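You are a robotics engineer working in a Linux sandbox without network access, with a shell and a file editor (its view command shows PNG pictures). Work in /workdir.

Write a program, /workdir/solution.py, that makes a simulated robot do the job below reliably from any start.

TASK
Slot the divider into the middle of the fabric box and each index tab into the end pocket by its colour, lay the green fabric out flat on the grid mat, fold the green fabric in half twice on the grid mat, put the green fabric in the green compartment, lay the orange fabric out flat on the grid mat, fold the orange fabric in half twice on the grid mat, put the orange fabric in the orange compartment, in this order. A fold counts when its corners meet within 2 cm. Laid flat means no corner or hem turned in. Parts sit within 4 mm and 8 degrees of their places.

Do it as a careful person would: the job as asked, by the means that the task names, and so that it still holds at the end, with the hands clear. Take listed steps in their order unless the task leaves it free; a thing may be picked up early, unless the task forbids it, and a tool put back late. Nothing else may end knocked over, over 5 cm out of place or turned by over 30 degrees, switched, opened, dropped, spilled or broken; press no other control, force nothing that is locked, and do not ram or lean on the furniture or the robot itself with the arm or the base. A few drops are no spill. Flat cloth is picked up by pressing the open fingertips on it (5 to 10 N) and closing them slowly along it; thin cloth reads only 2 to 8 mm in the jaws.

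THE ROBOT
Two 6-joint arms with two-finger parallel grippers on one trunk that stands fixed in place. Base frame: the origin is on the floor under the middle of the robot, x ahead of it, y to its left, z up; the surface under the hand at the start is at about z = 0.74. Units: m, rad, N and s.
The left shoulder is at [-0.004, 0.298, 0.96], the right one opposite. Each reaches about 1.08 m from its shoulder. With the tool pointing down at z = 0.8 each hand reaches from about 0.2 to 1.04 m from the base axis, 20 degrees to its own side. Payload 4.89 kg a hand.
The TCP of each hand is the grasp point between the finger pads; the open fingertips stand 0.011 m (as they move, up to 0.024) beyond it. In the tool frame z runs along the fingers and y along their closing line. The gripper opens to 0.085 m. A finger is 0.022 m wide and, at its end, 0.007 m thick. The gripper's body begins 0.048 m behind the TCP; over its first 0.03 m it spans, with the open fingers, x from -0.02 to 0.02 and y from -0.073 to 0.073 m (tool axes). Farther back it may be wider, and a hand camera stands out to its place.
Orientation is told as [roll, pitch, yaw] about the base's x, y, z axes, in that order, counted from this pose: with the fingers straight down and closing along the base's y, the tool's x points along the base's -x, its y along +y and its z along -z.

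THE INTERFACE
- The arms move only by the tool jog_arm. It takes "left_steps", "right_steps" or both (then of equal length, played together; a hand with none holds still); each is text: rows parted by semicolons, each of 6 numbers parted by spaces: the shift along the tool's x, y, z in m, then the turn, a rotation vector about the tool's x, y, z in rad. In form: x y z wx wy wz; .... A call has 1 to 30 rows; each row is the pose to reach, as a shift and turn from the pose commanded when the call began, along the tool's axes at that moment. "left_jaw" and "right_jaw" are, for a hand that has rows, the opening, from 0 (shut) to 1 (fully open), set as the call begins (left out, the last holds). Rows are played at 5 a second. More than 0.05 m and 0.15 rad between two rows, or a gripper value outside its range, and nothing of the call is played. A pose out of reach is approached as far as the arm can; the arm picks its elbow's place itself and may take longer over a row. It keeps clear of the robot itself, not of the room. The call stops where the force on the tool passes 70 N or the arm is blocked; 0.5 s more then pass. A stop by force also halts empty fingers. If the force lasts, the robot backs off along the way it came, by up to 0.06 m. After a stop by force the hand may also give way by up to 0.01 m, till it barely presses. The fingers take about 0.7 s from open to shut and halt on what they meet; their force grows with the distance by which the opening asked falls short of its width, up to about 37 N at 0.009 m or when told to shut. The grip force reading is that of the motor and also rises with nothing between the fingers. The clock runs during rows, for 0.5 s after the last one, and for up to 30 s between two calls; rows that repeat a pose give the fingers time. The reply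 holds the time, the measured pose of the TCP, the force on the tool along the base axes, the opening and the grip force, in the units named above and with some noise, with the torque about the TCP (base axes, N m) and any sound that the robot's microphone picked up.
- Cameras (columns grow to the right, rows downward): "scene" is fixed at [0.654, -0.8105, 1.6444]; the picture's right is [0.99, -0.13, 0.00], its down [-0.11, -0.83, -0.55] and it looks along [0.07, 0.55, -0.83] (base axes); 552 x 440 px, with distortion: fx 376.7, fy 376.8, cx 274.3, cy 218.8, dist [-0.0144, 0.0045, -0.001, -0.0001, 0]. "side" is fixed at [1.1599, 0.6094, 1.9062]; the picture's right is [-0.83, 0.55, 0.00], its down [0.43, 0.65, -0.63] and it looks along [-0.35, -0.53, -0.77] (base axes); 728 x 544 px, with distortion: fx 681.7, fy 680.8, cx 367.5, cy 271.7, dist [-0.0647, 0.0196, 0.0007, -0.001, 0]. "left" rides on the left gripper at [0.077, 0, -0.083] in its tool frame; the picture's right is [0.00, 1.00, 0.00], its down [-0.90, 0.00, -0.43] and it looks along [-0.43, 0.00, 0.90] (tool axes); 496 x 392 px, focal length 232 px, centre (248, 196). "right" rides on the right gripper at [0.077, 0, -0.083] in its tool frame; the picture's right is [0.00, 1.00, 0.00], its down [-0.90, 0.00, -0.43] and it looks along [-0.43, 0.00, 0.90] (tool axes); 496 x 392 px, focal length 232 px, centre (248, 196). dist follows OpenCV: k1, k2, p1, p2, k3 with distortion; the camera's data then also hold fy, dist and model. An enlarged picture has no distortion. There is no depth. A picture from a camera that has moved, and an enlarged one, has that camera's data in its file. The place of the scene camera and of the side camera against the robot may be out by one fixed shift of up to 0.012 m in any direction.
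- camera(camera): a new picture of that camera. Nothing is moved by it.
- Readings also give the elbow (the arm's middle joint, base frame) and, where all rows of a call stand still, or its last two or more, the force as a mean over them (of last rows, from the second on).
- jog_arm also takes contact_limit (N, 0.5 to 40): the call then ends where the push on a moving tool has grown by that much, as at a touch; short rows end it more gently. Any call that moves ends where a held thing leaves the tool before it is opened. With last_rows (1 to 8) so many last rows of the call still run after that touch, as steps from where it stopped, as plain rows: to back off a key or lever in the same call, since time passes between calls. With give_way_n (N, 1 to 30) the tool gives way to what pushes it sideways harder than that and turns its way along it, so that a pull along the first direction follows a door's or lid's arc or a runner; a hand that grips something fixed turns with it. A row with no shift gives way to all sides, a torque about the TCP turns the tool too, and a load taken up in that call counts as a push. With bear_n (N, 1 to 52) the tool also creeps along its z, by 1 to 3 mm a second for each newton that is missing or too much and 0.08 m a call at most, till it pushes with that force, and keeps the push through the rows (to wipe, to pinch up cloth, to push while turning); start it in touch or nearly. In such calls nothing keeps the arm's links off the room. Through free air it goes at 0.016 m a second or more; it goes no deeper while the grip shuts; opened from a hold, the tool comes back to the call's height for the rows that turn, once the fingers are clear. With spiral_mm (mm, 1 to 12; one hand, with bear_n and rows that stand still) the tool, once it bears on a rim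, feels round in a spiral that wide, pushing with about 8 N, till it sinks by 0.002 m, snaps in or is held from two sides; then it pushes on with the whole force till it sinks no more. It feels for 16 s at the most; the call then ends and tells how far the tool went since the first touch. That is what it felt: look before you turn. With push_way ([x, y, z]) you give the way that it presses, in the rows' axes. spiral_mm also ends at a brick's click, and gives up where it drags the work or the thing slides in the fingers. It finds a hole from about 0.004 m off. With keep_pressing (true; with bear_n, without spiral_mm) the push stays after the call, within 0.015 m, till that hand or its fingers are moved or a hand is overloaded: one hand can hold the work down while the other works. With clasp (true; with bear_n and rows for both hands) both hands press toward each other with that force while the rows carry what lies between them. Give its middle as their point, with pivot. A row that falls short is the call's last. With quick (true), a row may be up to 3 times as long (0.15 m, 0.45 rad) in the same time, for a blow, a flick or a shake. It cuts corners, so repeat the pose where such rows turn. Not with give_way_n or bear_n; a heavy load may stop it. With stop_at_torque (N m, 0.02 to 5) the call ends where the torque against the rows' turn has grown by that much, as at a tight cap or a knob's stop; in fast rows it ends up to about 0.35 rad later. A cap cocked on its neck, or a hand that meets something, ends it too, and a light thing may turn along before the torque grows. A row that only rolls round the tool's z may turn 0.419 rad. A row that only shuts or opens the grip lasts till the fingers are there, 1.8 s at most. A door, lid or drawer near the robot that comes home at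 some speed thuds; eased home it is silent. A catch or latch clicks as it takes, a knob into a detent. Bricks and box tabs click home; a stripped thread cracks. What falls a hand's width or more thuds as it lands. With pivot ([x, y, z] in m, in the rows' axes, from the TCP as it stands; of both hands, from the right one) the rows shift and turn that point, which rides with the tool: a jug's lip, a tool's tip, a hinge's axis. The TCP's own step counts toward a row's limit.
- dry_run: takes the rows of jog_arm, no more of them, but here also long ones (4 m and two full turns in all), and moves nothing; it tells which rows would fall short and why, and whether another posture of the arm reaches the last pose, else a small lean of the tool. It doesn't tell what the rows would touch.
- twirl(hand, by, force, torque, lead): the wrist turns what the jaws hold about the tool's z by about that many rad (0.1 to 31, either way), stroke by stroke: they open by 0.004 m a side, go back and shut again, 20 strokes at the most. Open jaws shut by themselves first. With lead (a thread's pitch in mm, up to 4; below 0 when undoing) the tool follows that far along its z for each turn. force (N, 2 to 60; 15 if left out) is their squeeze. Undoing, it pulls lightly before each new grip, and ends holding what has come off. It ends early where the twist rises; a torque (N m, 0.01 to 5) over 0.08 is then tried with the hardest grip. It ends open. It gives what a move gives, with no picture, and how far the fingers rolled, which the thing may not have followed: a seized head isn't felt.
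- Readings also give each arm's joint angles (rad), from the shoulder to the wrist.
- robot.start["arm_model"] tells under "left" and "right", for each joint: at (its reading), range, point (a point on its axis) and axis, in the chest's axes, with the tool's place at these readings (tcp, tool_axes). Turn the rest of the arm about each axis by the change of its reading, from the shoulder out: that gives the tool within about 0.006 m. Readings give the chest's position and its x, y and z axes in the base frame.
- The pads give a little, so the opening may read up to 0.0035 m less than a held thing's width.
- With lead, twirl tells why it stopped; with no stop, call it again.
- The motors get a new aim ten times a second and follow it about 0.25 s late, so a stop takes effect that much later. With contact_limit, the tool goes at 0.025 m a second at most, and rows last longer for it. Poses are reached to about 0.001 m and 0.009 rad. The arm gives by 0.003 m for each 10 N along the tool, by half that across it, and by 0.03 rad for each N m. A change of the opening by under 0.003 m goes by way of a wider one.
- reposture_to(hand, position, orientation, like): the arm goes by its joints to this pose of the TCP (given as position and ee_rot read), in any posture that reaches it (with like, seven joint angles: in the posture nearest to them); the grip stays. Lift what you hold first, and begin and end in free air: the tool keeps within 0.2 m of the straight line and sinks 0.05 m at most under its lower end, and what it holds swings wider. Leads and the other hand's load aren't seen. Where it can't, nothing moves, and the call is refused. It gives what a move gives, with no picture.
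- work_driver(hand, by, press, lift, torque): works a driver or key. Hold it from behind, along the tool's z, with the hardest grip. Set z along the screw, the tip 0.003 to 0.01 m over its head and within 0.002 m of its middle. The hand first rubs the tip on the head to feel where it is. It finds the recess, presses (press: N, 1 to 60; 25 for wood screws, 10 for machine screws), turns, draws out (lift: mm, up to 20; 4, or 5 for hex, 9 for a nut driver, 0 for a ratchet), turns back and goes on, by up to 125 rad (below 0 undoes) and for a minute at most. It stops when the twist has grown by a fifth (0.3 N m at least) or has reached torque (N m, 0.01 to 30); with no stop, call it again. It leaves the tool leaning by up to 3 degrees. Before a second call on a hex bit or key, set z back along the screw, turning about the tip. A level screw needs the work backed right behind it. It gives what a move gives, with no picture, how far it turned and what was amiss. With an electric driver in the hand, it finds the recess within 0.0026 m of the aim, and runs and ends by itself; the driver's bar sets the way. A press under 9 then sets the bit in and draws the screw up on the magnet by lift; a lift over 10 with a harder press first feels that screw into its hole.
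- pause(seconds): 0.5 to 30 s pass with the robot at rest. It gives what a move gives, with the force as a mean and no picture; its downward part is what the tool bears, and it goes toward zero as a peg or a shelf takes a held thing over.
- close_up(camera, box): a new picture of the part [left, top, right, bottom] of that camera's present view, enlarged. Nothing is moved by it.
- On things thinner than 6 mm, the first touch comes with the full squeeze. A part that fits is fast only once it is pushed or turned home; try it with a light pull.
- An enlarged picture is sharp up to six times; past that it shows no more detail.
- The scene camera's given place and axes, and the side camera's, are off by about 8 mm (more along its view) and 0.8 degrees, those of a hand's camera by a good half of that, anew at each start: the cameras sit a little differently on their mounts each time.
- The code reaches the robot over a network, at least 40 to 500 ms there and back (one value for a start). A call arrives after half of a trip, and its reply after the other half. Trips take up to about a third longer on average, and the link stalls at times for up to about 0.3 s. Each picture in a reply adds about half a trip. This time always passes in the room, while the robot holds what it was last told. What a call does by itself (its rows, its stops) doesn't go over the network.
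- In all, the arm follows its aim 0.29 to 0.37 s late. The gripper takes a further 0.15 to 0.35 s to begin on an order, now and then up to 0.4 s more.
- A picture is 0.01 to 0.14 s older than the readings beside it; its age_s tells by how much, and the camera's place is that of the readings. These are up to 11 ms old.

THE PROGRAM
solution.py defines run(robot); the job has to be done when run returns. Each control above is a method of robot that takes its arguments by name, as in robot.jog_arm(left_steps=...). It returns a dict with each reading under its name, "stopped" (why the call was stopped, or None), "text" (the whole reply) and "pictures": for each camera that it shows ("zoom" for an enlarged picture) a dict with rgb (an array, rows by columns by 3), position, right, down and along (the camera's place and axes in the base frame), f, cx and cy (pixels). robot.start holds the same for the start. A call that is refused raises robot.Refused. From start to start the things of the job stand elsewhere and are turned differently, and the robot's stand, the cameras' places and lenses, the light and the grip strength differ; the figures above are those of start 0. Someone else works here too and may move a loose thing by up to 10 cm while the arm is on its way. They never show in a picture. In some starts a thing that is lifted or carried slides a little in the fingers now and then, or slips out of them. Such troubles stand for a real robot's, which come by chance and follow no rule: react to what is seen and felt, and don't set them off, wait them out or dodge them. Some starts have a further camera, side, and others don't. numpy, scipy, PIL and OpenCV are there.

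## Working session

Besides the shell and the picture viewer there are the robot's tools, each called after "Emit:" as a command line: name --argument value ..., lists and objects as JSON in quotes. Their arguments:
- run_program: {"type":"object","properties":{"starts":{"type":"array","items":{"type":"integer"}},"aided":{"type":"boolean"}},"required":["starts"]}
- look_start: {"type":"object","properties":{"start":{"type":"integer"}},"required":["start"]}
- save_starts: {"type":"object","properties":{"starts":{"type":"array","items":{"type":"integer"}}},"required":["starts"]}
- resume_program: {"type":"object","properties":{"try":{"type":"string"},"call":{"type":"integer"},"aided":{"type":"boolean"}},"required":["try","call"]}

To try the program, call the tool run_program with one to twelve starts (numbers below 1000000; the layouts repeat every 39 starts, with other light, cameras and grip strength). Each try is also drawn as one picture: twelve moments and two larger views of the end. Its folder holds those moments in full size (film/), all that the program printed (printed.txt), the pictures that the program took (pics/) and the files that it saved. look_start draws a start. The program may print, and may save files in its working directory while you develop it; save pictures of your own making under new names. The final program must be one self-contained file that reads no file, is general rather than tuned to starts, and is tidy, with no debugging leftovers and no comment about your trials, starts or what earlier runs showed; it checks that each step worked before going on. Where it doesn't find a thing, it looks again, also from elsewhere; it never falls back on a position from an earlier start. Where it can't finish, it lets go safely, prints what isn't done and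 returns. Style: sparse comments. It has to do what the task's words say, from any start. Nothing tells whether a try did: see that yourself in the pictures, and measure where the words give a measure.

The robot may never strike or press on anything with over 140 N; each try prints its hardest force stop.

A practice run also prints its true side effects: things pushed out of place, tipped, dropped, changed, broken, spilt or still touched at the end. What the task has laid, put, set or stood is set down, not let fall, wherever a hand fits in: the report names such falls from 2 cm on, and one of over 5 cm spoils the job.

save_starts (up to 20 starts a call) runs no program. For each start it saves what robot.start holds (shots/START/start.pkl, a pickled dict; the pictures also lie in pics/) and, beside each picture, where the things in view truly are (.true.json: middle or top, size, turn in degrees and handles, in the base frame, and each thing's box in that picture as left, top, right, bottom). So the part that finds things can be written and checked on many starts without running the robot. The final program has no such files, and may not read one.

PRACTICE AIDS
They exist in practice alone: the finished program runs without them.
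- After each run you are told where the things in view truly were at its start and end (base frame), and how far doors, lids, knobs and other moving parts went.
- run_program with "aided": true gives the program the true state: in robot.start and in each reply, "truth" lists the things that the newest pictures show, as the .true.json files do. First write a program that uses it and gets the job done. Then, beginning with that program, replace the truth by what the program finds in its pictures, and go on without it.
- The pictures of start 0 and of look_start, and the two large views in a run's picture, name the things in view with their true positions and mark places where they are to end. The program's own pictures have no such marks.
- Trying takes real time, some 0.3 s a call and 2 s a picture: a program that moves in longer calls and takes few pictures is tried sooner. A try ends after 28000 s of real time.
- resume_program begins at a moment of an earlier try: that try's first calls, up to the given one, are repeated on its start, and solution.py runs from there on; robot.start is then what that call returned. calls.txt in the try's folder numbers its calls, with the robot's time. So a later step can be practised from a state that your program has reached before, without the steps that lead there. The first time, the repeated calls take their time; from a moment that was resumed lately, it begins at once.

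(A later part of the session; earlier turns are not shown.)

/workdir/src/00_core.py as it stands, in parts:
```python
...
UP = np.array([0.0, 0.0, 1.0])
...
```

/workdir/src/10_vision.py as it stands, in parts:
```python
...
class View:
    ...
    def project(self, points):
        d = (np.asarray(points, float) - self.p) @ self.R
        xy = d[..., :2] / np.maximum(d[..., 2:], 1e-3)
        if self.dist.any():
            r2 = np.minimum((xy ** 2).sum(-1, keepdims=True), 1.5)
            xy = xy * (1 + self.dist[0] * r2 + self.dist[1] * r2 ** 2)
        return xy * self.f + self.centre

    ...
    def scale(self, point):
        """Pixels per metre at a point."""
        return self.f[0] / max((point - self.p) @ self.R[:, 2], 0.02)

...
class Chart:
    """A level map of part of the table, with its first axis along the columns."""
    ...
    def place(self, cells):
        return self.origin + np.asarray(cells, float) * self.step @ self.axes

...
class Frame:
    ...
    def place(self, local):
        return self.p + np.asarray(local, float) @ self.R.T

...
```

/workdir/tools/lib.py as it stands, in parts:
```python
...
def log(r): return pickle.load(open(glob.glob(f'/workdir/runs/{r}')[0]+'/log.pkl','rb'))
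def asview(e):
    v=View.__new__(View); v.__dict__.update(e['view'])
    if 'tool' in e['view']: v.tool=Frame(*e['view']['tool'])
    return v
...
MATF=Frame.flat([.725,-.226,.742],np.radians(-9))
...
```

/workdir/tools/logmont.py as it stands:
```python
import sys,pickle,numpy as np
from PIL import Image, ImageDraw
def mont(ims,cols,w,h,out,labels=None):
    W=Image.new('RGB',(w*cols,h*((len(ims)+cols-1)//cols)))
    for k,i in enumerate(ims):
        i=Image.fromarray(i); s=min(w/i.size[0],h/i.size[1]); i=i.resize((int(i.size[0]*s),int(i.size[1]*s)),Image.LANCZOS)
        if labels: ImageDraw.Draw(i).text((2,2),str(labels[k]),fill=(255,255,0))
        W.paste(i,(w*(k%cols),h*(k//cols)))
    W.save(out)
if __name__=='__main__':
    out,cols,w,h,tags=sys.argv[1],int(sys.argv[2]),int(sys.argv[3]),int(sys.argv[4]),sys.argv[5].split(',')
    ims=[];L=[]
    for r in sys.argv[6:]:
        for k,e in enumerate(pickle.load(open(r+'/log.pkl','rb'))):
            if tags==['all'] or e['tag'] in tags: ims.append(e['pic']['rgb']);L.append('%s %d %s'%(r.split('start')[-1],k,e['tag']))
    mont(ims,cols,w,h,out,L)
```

View /workdir/view/a.png

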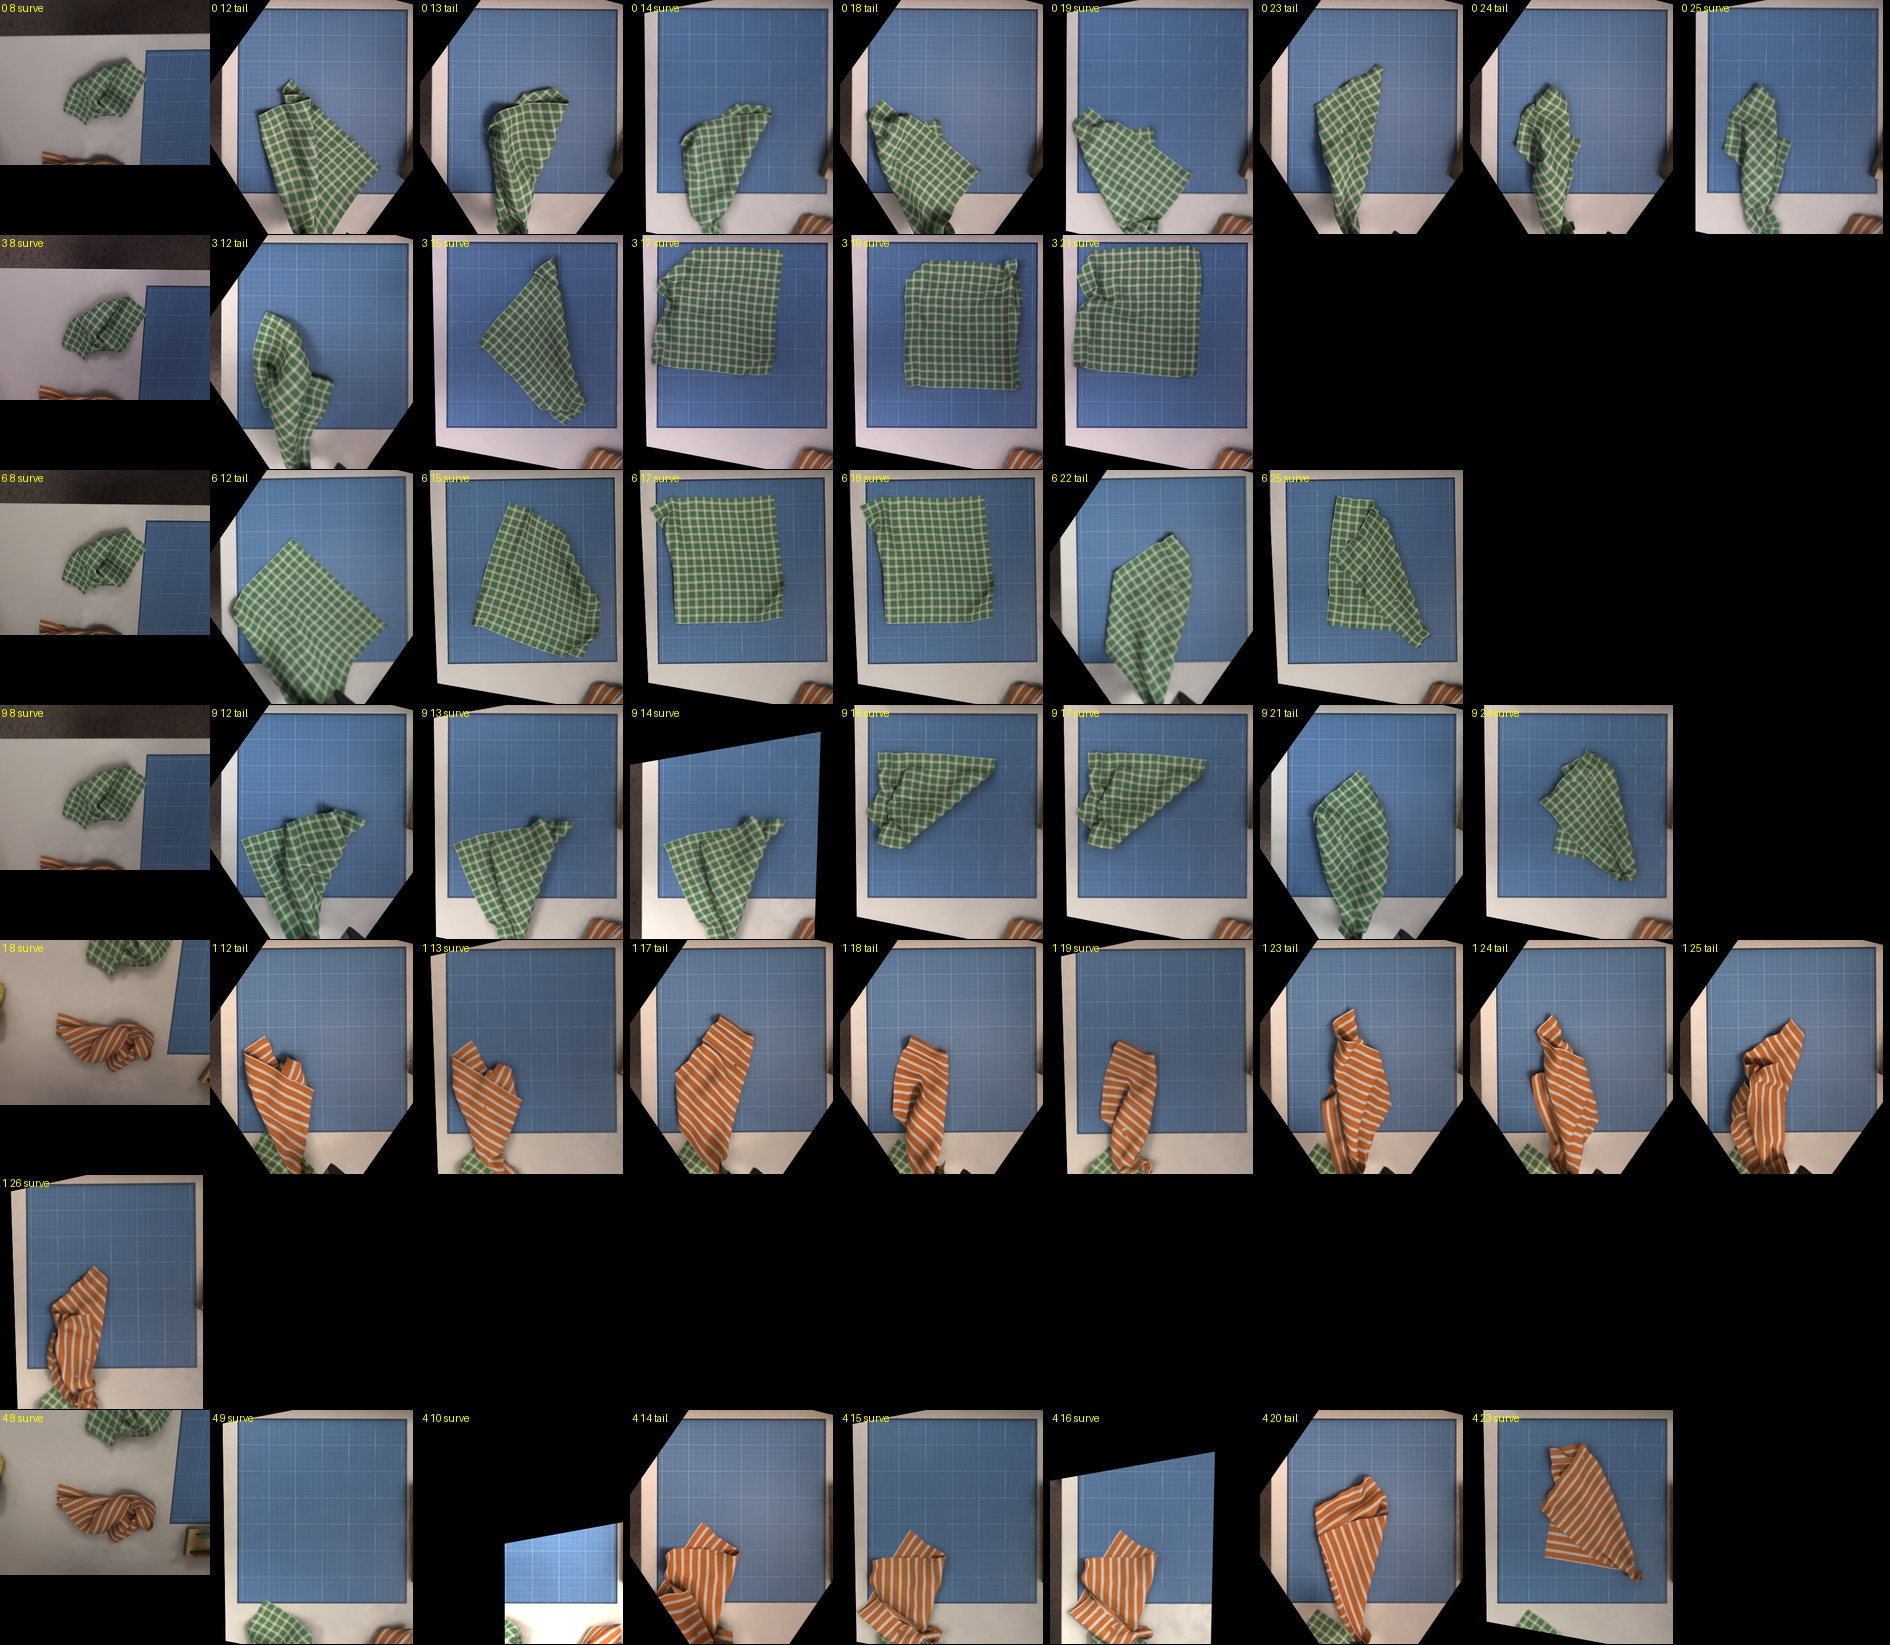

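View /workdir/view/b.png

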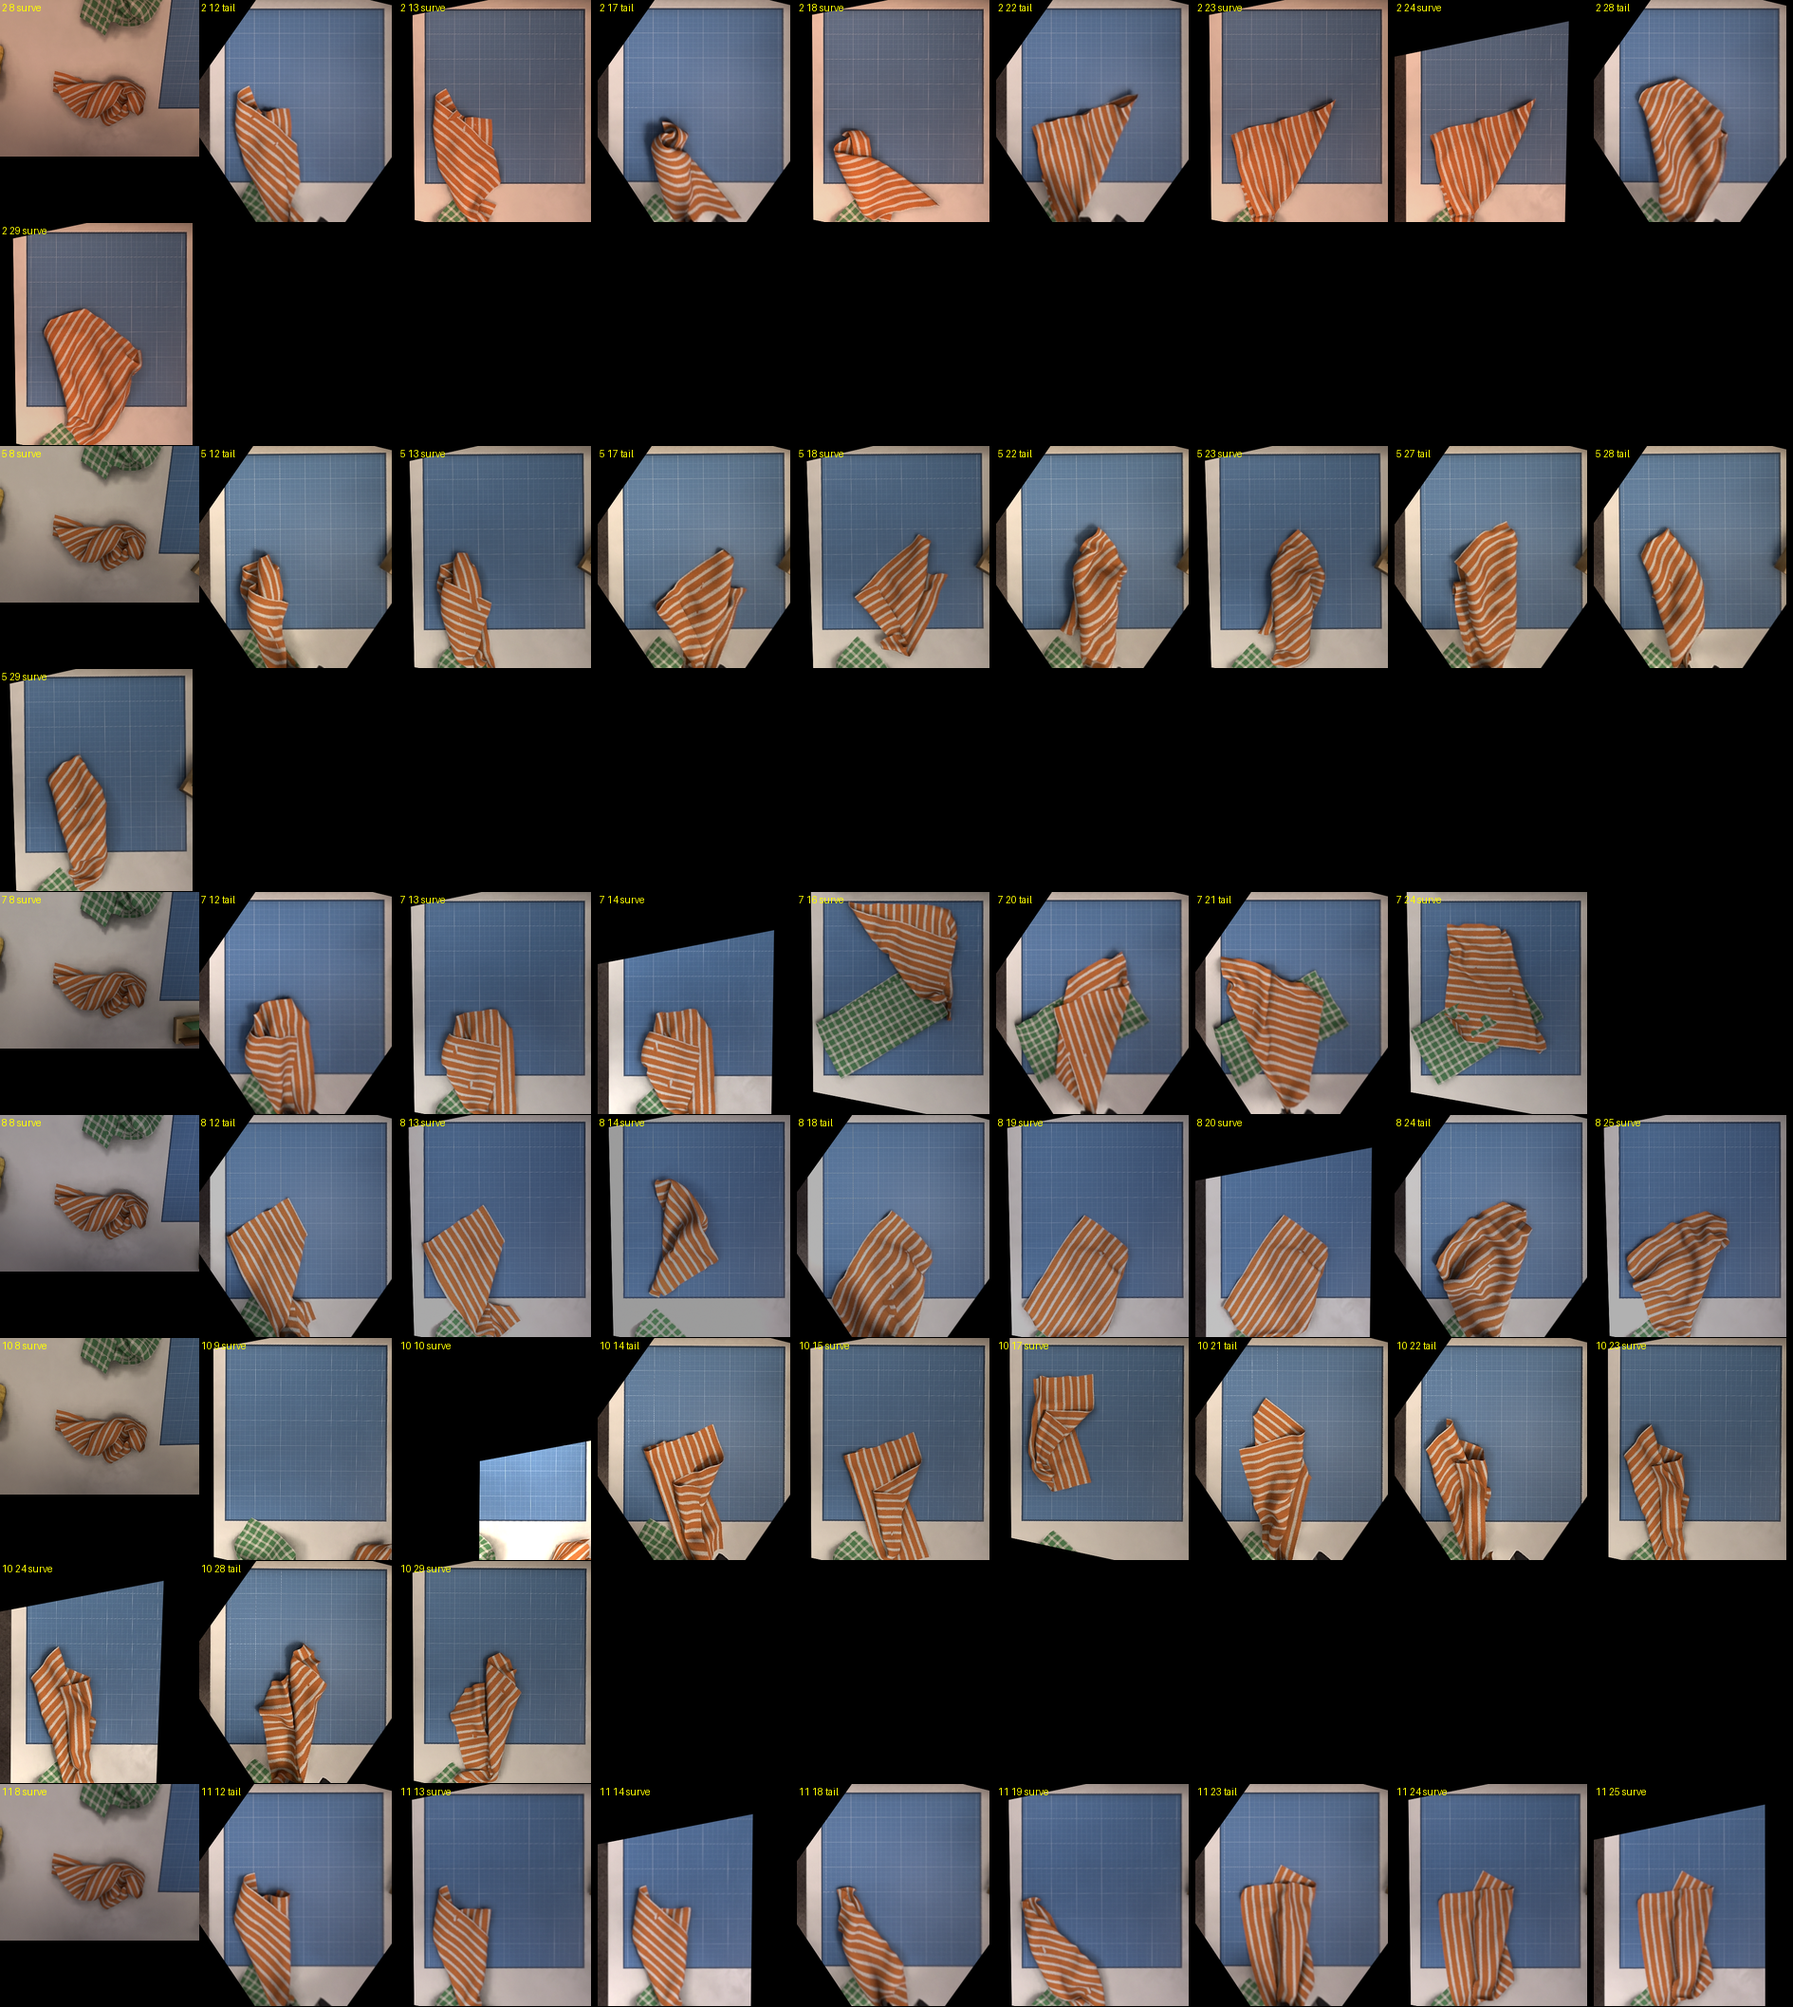

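```bash
cd /workdir; cat > tools/st1.py <<'E'
from lib import *
import time
def relief(views,chart,zs):
    imgs=[]
    for v in views:
        g=np.log(v.rgb[...,2].astype(np.float32)+v.rgb[...,0]*0+8); s=v.scale(chart.points[100,100])/1000
        g=cv2.GaussianBlur(g,(0,0),0.8*s)-cv2.GaussianBlur(g,(0,0),4*s); g/=np.sqrt(cv2.GaussianBlur(g*g,(0,0),5*s)+0.02**2); imgs.append(g)
    cost=[]
    p0=[v.project(chart.points).astype(np.float32) for v in views]
    for z in zs:
        w=np.array([cv2.remap(g,v.project(chart.points+z*UP).astype(np.float32),None,cv2.INTER_LINEAR) for g,v in zip(imgs,views)])
        cost.append(cv2.GaussianBlur(w.var(0),(0,0),4))
    cost=np.array(cost); k=np.clip((cost+0.003*np.arange(len(zs))[:,None,None]).argmin(0),1,len(zs)-2)
    a,b,c=(np.take_along_axis(cost,(k+d)[None],0)[0] for d in(-1,0,1))
    return zs[k]+(zs[1]-zs[0])*np.clip(0.5*(a-c)/np.maximum(a-2*b+c,1e-6),-1,1),b
ims=[];L=[]
for s,ks in [(9,(12,13,14)),(11,(23,24,25)),(4,(14,15,16)),(8,(18,19,20)),(0,(18,19)),(10,(14,15))]:
    lg=log(f'012_start{s}'); vs=[asview(lg[k]) for k in ks]
    ch=Chart(MATF.place([-.04,-.06,-.002]),(.14,.16),.001,np.radians(-9)); t=time.time()
    z,c=relief(vs,ch,np.arange(-.006,.025,.001)); print(time.time()-t)
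    im=cv2.remap(vs[1].rgb,vs[1].project(ch.points+z[...,None]*UP*0).astype(np.float32),None,cv2.INTER_LINEAR)
    col=cv2.applyColorMap(np.clip((z+.004)/.02*255,0,255).astype(np.uint8),cv2.COLORMAP_JET)[...,::-1].copy(); col[c>0.3]=0
    ims+=[(im*1.3).clip(0,255).astype(np.uint8)[::-1],col[::-1]]; L+=[s,'']
mont(ims,6,320,366,'view/a.png',L)
E
python3 tools/st1.py
```

```text
2.01218318939209
1.3179349899291992
1.4067833423614502
1.3568882942199707
1.002060890197754
0.9892077445983887
```

View /workdir/view/a.png

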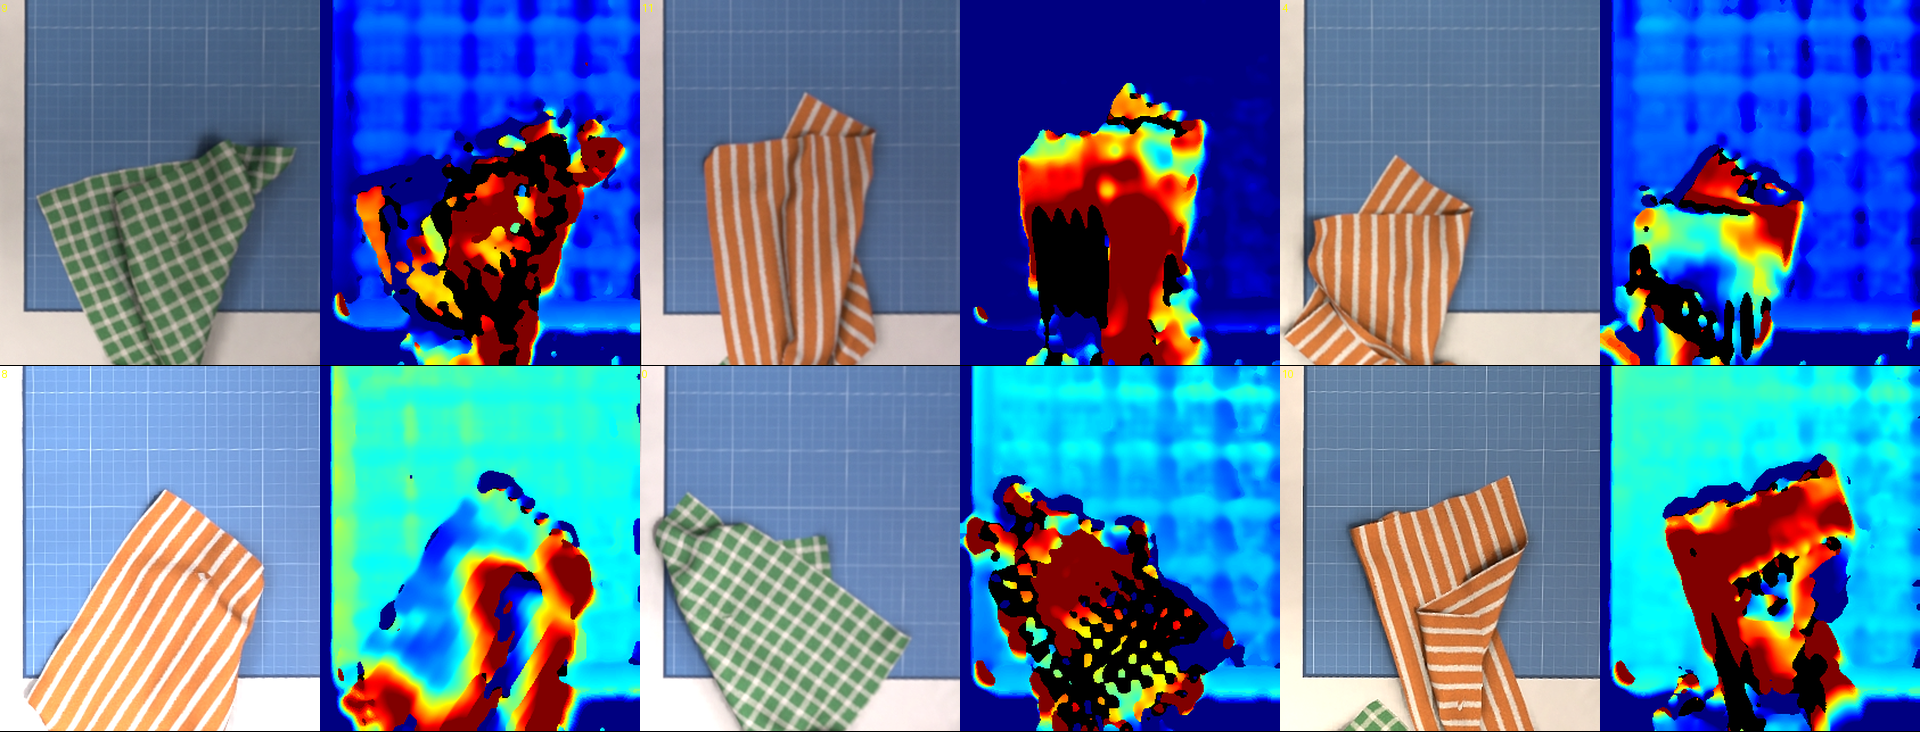

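```bash
cd /workdir; python3 - <<'E'
import sys; sys.path.insert(0,'tools')
from lib import *
ims=[]
for s,c in ((6,[.62,-.47]),(11,[.8,-.56])):
    v=asview(log(f'012_start{s}')[8]); ch=Chart(np.array([*c,.745]),(.11,.13),.0003,np.radians(-9))
    im=cv2.remap(v.rgb,v.project(ch.points).astype(np.float32),None,cv2.INTER_CUBIC)[::-1]
    ims.append(np.clip(im*1.4,0,255).astype(np.uint8))
mont(ims,2,734,868,'view/a.png')
E
```

```text
(no output)
```

View /workdir/view/a.png

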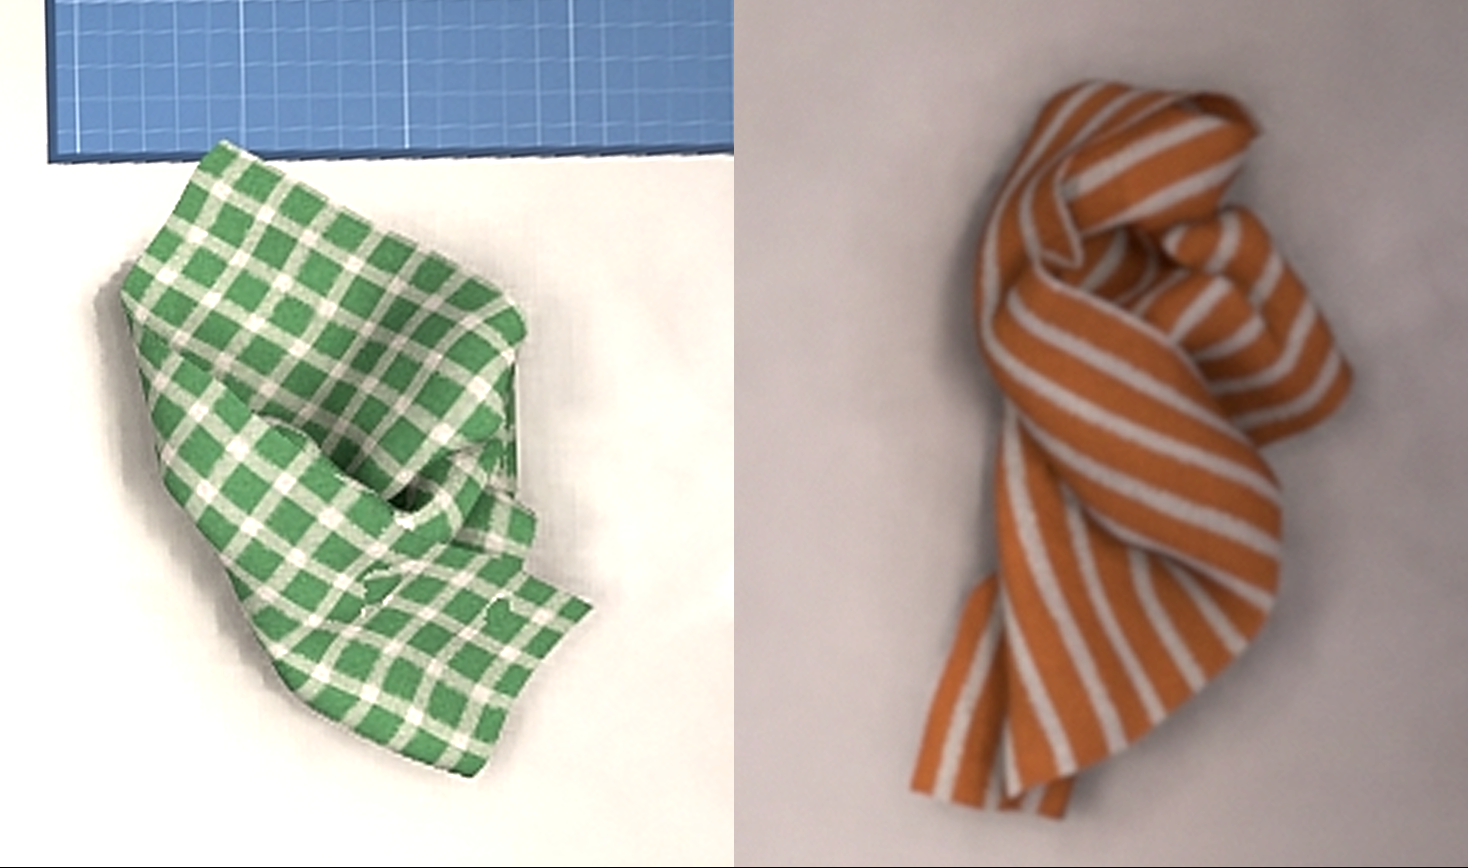

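```bash
cd /workdir && ls && wc -l src/*.py body.py && cat src/00_core.py
```

```text
__pycache__
base.py
body.py
mk.sh
old_chain.py
old_chain2.py
old_fabric11.py
pics
runs
shots
solution.py
src
start0
tools
view
  253 src/00_core.py
  274 src/10_vision.py
  162 src/30_cloth.py
  377 src/40_fabric.py
   23 src/dev.py
   56 src/dev2.py
   30 body.py
 1175 total
"""Fits the divider and index tabs into the fabric box, then spreads, folds and stows both fabrics."""
import collections
import copy
import itertools

import cv2
import numpy as np
from scipy import ndimage
from scipy.optimize import least_squares
from scipy.spatial.transform import Rotation

HANDS = ('left', 'right')
UP = np.array([0.0, 0.0, 1.0])
TOOL_DOWN = np.diag([-1.0, 1.0, -1.0])
FULL_OPEN = 0.085


class Trouble(Exception):
    """A step that did not work."""


# ---------------------------------------------------------------- geometry

def unit(v):
    v = np.asarray(v, float)
    return v / max(np.linalg.norm(v), 1e-12)


def norm(v):
    return float(np.linalg.norm(v))


def turn(v):
    return Rotation.from_rotvec(v).as_matrix()


def rotvec(R):
    return Rotation.from_matrix(R).as_rotvec()


def heading(angle):
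    return np.array([np.cos(angle), np.sin(angle), 0.0])


def bearing(v):
    return float(np.arctan2(v[1], v[0]))


def wrap(angle, period=2 * np.pi):
    return (angle + period / 2) % period - period / 2


def at_height(p, z):
    return np.array([p[0], p[1], z])


def level(v):
    return unit(at_height(v, 0.0))


def tool_frame(fingers, closing):
    z = unit(fingers)
    y = unit(np.asarray(closing, float) - z * np.dot(closing, z))
    return np.column_stack([np.cross(y, z), y, z])


def leaning(closing, lean=0.0):
    """Fingers down and closing along a level line, leant about it away from the camera's side."""
    return tool_frame(-UP, closing) @ turn([0.0, -lean, 0.0])


def flipped(R):
    return R @ np.diag([-1.0, -1.0, 1.0])


def eased(n):
    s = np.arange(1, n + 1) / n
    return s * s * (3 - 2 * s)


class Arm:
    """Kinematics of one arm, from the model in the start's readings."""
    JOINTS = [0, 1, 3, 4, 5, 6]
    HAND = np.array([[0, 0, 0.008, 0.016], [0, -0.028, -0.028, 0.018], [0, 0.028, -0.028, 0.018], [0, -0.048, -0.06, 0.023],
                     [0, 0.048, -0.06, 0.023], [0, 0, -0.085, 0.043], [0.077, 0, -0.088, 0.028], [-0.042, 0, -0.075, 0.024]])

    def __init__(self, model, chest, axes):
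        axes = np.array(axes, float)
        self.at = np.array(model['at'])[self.JOINTS]
        self.limits = np.array(model['range'])[self.JOINTS]
        self.points = np.array(model['point'])[self.JOINTS] @ axes + chest
        self.axes = np.array([unit(a) for a in np.array(model['axis'])[self.JOINTS] @ axes])
        self.tcp = np.array(model['tcp']) @ axes + chest
        self.R = (np.array(model['tool_axes']) @ axes).T
        self.base = self.points[0]
        self.stretch = np.linalg.norm(np.diff(self.points[1:5], axis=0), axis=1).sum()

    def forward(self, q):
        R, t, points, axes = np.eye(3), np.zeros(3), [], []
        for point, axis, change in zip(self.points, self.axes, q - self.at):
            points.append(R @ point + t)
            axes.append(R @ axis)
            Q = cv2.Rodrigues(axes[-1] * change)[0]
            R, t = Q @ R, Q @ (t - points[-1]) + points[-1]
        return R @ self.tcp + t, R @ self.R, np.array(points), np.array(axes)

    def solve(self, p, R, spare=0.1, any_roll=False):
        """Joint angles of the elbow-up posture for a pose, or None if a joint would be near its end."""
        q = self.at.copy()
        q[0] += self.axes[0][2] * wrap(bearing(p - self.base) - bearing(self.tcp - self.base))
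        Q = self.forward(q)[1]
        q[5] += np.dot(self.forward(q)[3][5], Q[:, 2]) * np.arctan2(R[:, 1] @ -Q[:, 0], R[:, 1] @ Q[:, 1])
        wrist = p - R[:, 2] * np.dot(self.tcp - self.points[4], self.R[:, 2])
        if norm(wrist - self.points[1]) > self.stretch:
            return None
        for _ in range(20):
            x, Q, points, axes = self.forward(q)
            error = np.r_[p - x, 0.3 * cv2.Rodrigues(R @ Q.T)[0].ravel()]
            if norm(error) < 2e-4:
                q[5] = wrap(q[5])
                room = np.minimum(q - self.limits[:, 0], self.limits[:, 1] - q)
                return q if room[:5 if any_roll else 6].min() > spare and room[2] > 2 * spare else None
            J = np.vstack([np.cross(axes, x - points).T, 0.3 * axes.T])
            step = np.linalg.solve(J.T @ J + 1e-4 * np.eye(6), J.T @ error)
            q = q + step * min(1.0, 0.4 / np.abs(step).max())
            q[:5] = np.clip(q[:5], self.limits[:5, 0], self.limits[:5, 1])
        return None

    def outward(self, p):
        return level(p - self.base)

    def balls(self, p, R):
        """The forearm, wrist and hand at a pose as rows of centre and radius; None if out of reach."""
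        q = self.solve(p, R)
        if q is None:
            return None
        joints = np.vstack([self.forward(q)[2][2:], p - 0.13 * R[:, 2]])
        links = np.vstack([np.linspace(a, b, 2 + int(norm(b - a) / 0.04)) for a, b in zip(joints, joints[1:])])
        return np.vstack([np.column_stack([links, np.full(len(links), 0.052)]),
                          np.column_stack([p + self.HAND[:, :3] @ R.T, self.HAND[:, 3]])])


# ---------------------------------------------------------------- motion

class Body:
    """The robot's readings and moves, in the base frame."""

    def __init__(self, robot):
        self.robot = robot
        self.now = start = robot.start
        self.arms = {h: Arm(start['arm_model'][h], start['chest position'], start['chest axes']) for h in HANDS}

    def pose(self, hand):
        R = Rotation.from_euler('xyz', self.now[hand + '_ee_rot']).as_matrix() @ TOOL_DOWN
        return np.array(self.now[hand + '_position']), R

    def joints(self, hand):
        return np.array(self.now[hand + '_joint angles'])[Arm.JOINTS]

    def width(self, hand):
        return self.now[hand + '_gripper_width']

    def force(self, hand):
        return np.array(self.now[hand + '_wrist_force'])

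    def wait(self, seconds):
        self.now = self.robot.pause(seconds=seconds)

    def play(self, paths, jaws=None, **options):
        """Plays a list of poses for each hand; returns why it was stopped, if it was."""
        length = max(len(path) for path in paths.values())
        for first in range(0, length, 30):
            for hand, path in paths.items():
                p0, R0 = self.pose(hand)
                part = [path[min(i, len(path) - 1)] for i in range(first, min(first + 30, length))]
                rows = [np.r_[R0.T @ (p - p0), rotvec(R0.T @ R)] for p, R in part]
                options[hand + '_steps'] = ';'.join(' '.join('%.5f' % v for v in row) for row in rows)
                if jaws and hand in jaws:
                    options[hand + '_jaw'] = float(np.clip(jaws[hand] / FULL_OPEN, 0, 1))
            self.now = self.robot.jog_arm(**options)
            if self.now['stopped']:
                return self.now['stopped']
        return None

    def leg(self, hand, start, goal):
        """A straight line between poses, as a function of 0..1; a large turn goes the wrist's way."""
        (p0, R0), (p, R), arm = start, goal, self.arms[hand]
        w = rotvec(R0.T @ R)
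        first, last = (arm.solve(p0, R0, spare=-0.1), arm.solve(p, R)) if norm(w) > 0.5 else (None, None)
        if first is None or last is None:
            return lambda s: (p0 + s * (p - p0), R0 @ turn(s * w))
        return lambda s: (p0 + s * (p - p0), arm.forward(first + s * (last - first))[1])

    def sweep(self, routes, speed=0.22, jaws=None, ease=False, **options):
        """Takes each hand through its list of poses, in step with the other."""
        legs, lengths = [], []
        here = {hand: self.pose(hand) for hand in routes}
        for i in range(max(len(route) for route in routes.values())):
            goals = {hand: route[min(i, len(route) - 1)] for hand, route in routes.items()}
            legs.append({hand: self.leg(hand, here[hand], goals[hand]) for hand in routes})
            here, rows = goals, 0.01
            for leg in legs[-1].values():
                poses = [leg(s) for s in np.linspace(0, 1, 7)]
                for (p, R), (q, Q) in zip(poses, poses[1:]):
                    rows = max(rows, 6 * norm(q - p) / (0.2 * speed), 6 * norm(rotvec(R.T @ Q)) / 0.135)
            lengths.append(rows if ease else np.ceil(rows))
        ends = np.r_[0, np.cumsum(lengths)]
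        times = ends[-1] * eased(int(np.ceil(1.5 * ends[-1]))) if ease else np.arange(1, ends[-1] + 1)
        index = np.clip(np.searchsorted(ends, times) - 1, 0, len(legs) - 1)
        paths = {hand: [legs[i][hand]((t - ends[i]) / lengths[i]) for i, t in zip(index, times)] for hand in routes}
        return self.play(paths, jaws, **options)

    def move(self, hand, p, R=None, speed=0.22, jaw=None, **options):
        goal = np.asarray(p, float), self.pose(hand)[1] if R is None else R
        return self.sweep({hand: [goal]}, speed, None if jaw is None else {hand: jaw}, **options)

    def travel(self, goals, jaws=None):
        """Takes the hands through free air, by the way that best keeps the arms apart."""
        here = {hand: self.pose(hand) for hand in HANDS}
        there = {**here, **goals}
        apart = lambda poses: {h: (p + 0.04 * UP - 0.09 * self.arms[h].outward(p), R) if h in goals else (p, R)
                               for h, (p, R) in poses.items()}
        enough, best = min(0.04, self.room(here) - 0.003, self.room(there) - 0.003), (-np.inf, None)
        for way in ([there], [apart(here), there], [apart(there), there], [apart(here), apart(there), there]):
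            legs = [{hand: self.leg(hand, a[hand], b[hand]) for hand in HANDS} for a, b in zip([here] + way, way)]
            room = min(self.room({hand: leg[hand](s) for hand in HANDS}) for leg in legs for s in (0.2, 0.4, 0.6, 0.8))
            best = max(best, (room, way), key=lambda option: option[0])
            if room >= enough:
                break
        stopped = self.sweep({hand: [poses[hand] for poses in best[1]] for hand in goals}, jaws=jaws)
        if stopped or not all(self.is_at(hand, *goal) for hand, goal in goals.items()):
            raise Trouble(stopped or 'an arm fell short')

    def is_at(self, hand, p, R):
        q, Q = self.pose(hand)
        return norm(q - p) < 0.012 and norm(rotvec(R.T @ Q)) < 0.06

    def stay(self, hands, rows=3, jaw=None, **options):
        jaws = None if jaw is None else {h: jaw for h in hands}
        return self.play({h: [self.pose(h)] * rows for h in hands}, jaws, **options)

    def nearest_flip(self, hand, p, R):
        """Of the two equal grips, the one in reach that needs the least turning of the wrist."""
        options = [(Q, self.arms[hand].solve(p, Q)) for Q in (R, flipped(R))]
        options = [(abs(q[5] - self.joints(hand)[5]) + abs(q[5]), i, Q) for i, (Q, q) in enumerate(options) if q is not None]
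        return min(options)[2] if options else None

    def room(self, poses):
        """The gap between the arms with both hands at these poses; negative if one is out of reach."""
        left, right = (self.arms[hand].balls(*poses[hand]) for hand in HANDS)
        if left is None or right is None:
            return -1.0
        return float((np.linalg.norm(left[:, None, :3] - right[:, :3], axis=2) - left[:, 3:] - right[:, 3]).min())
```

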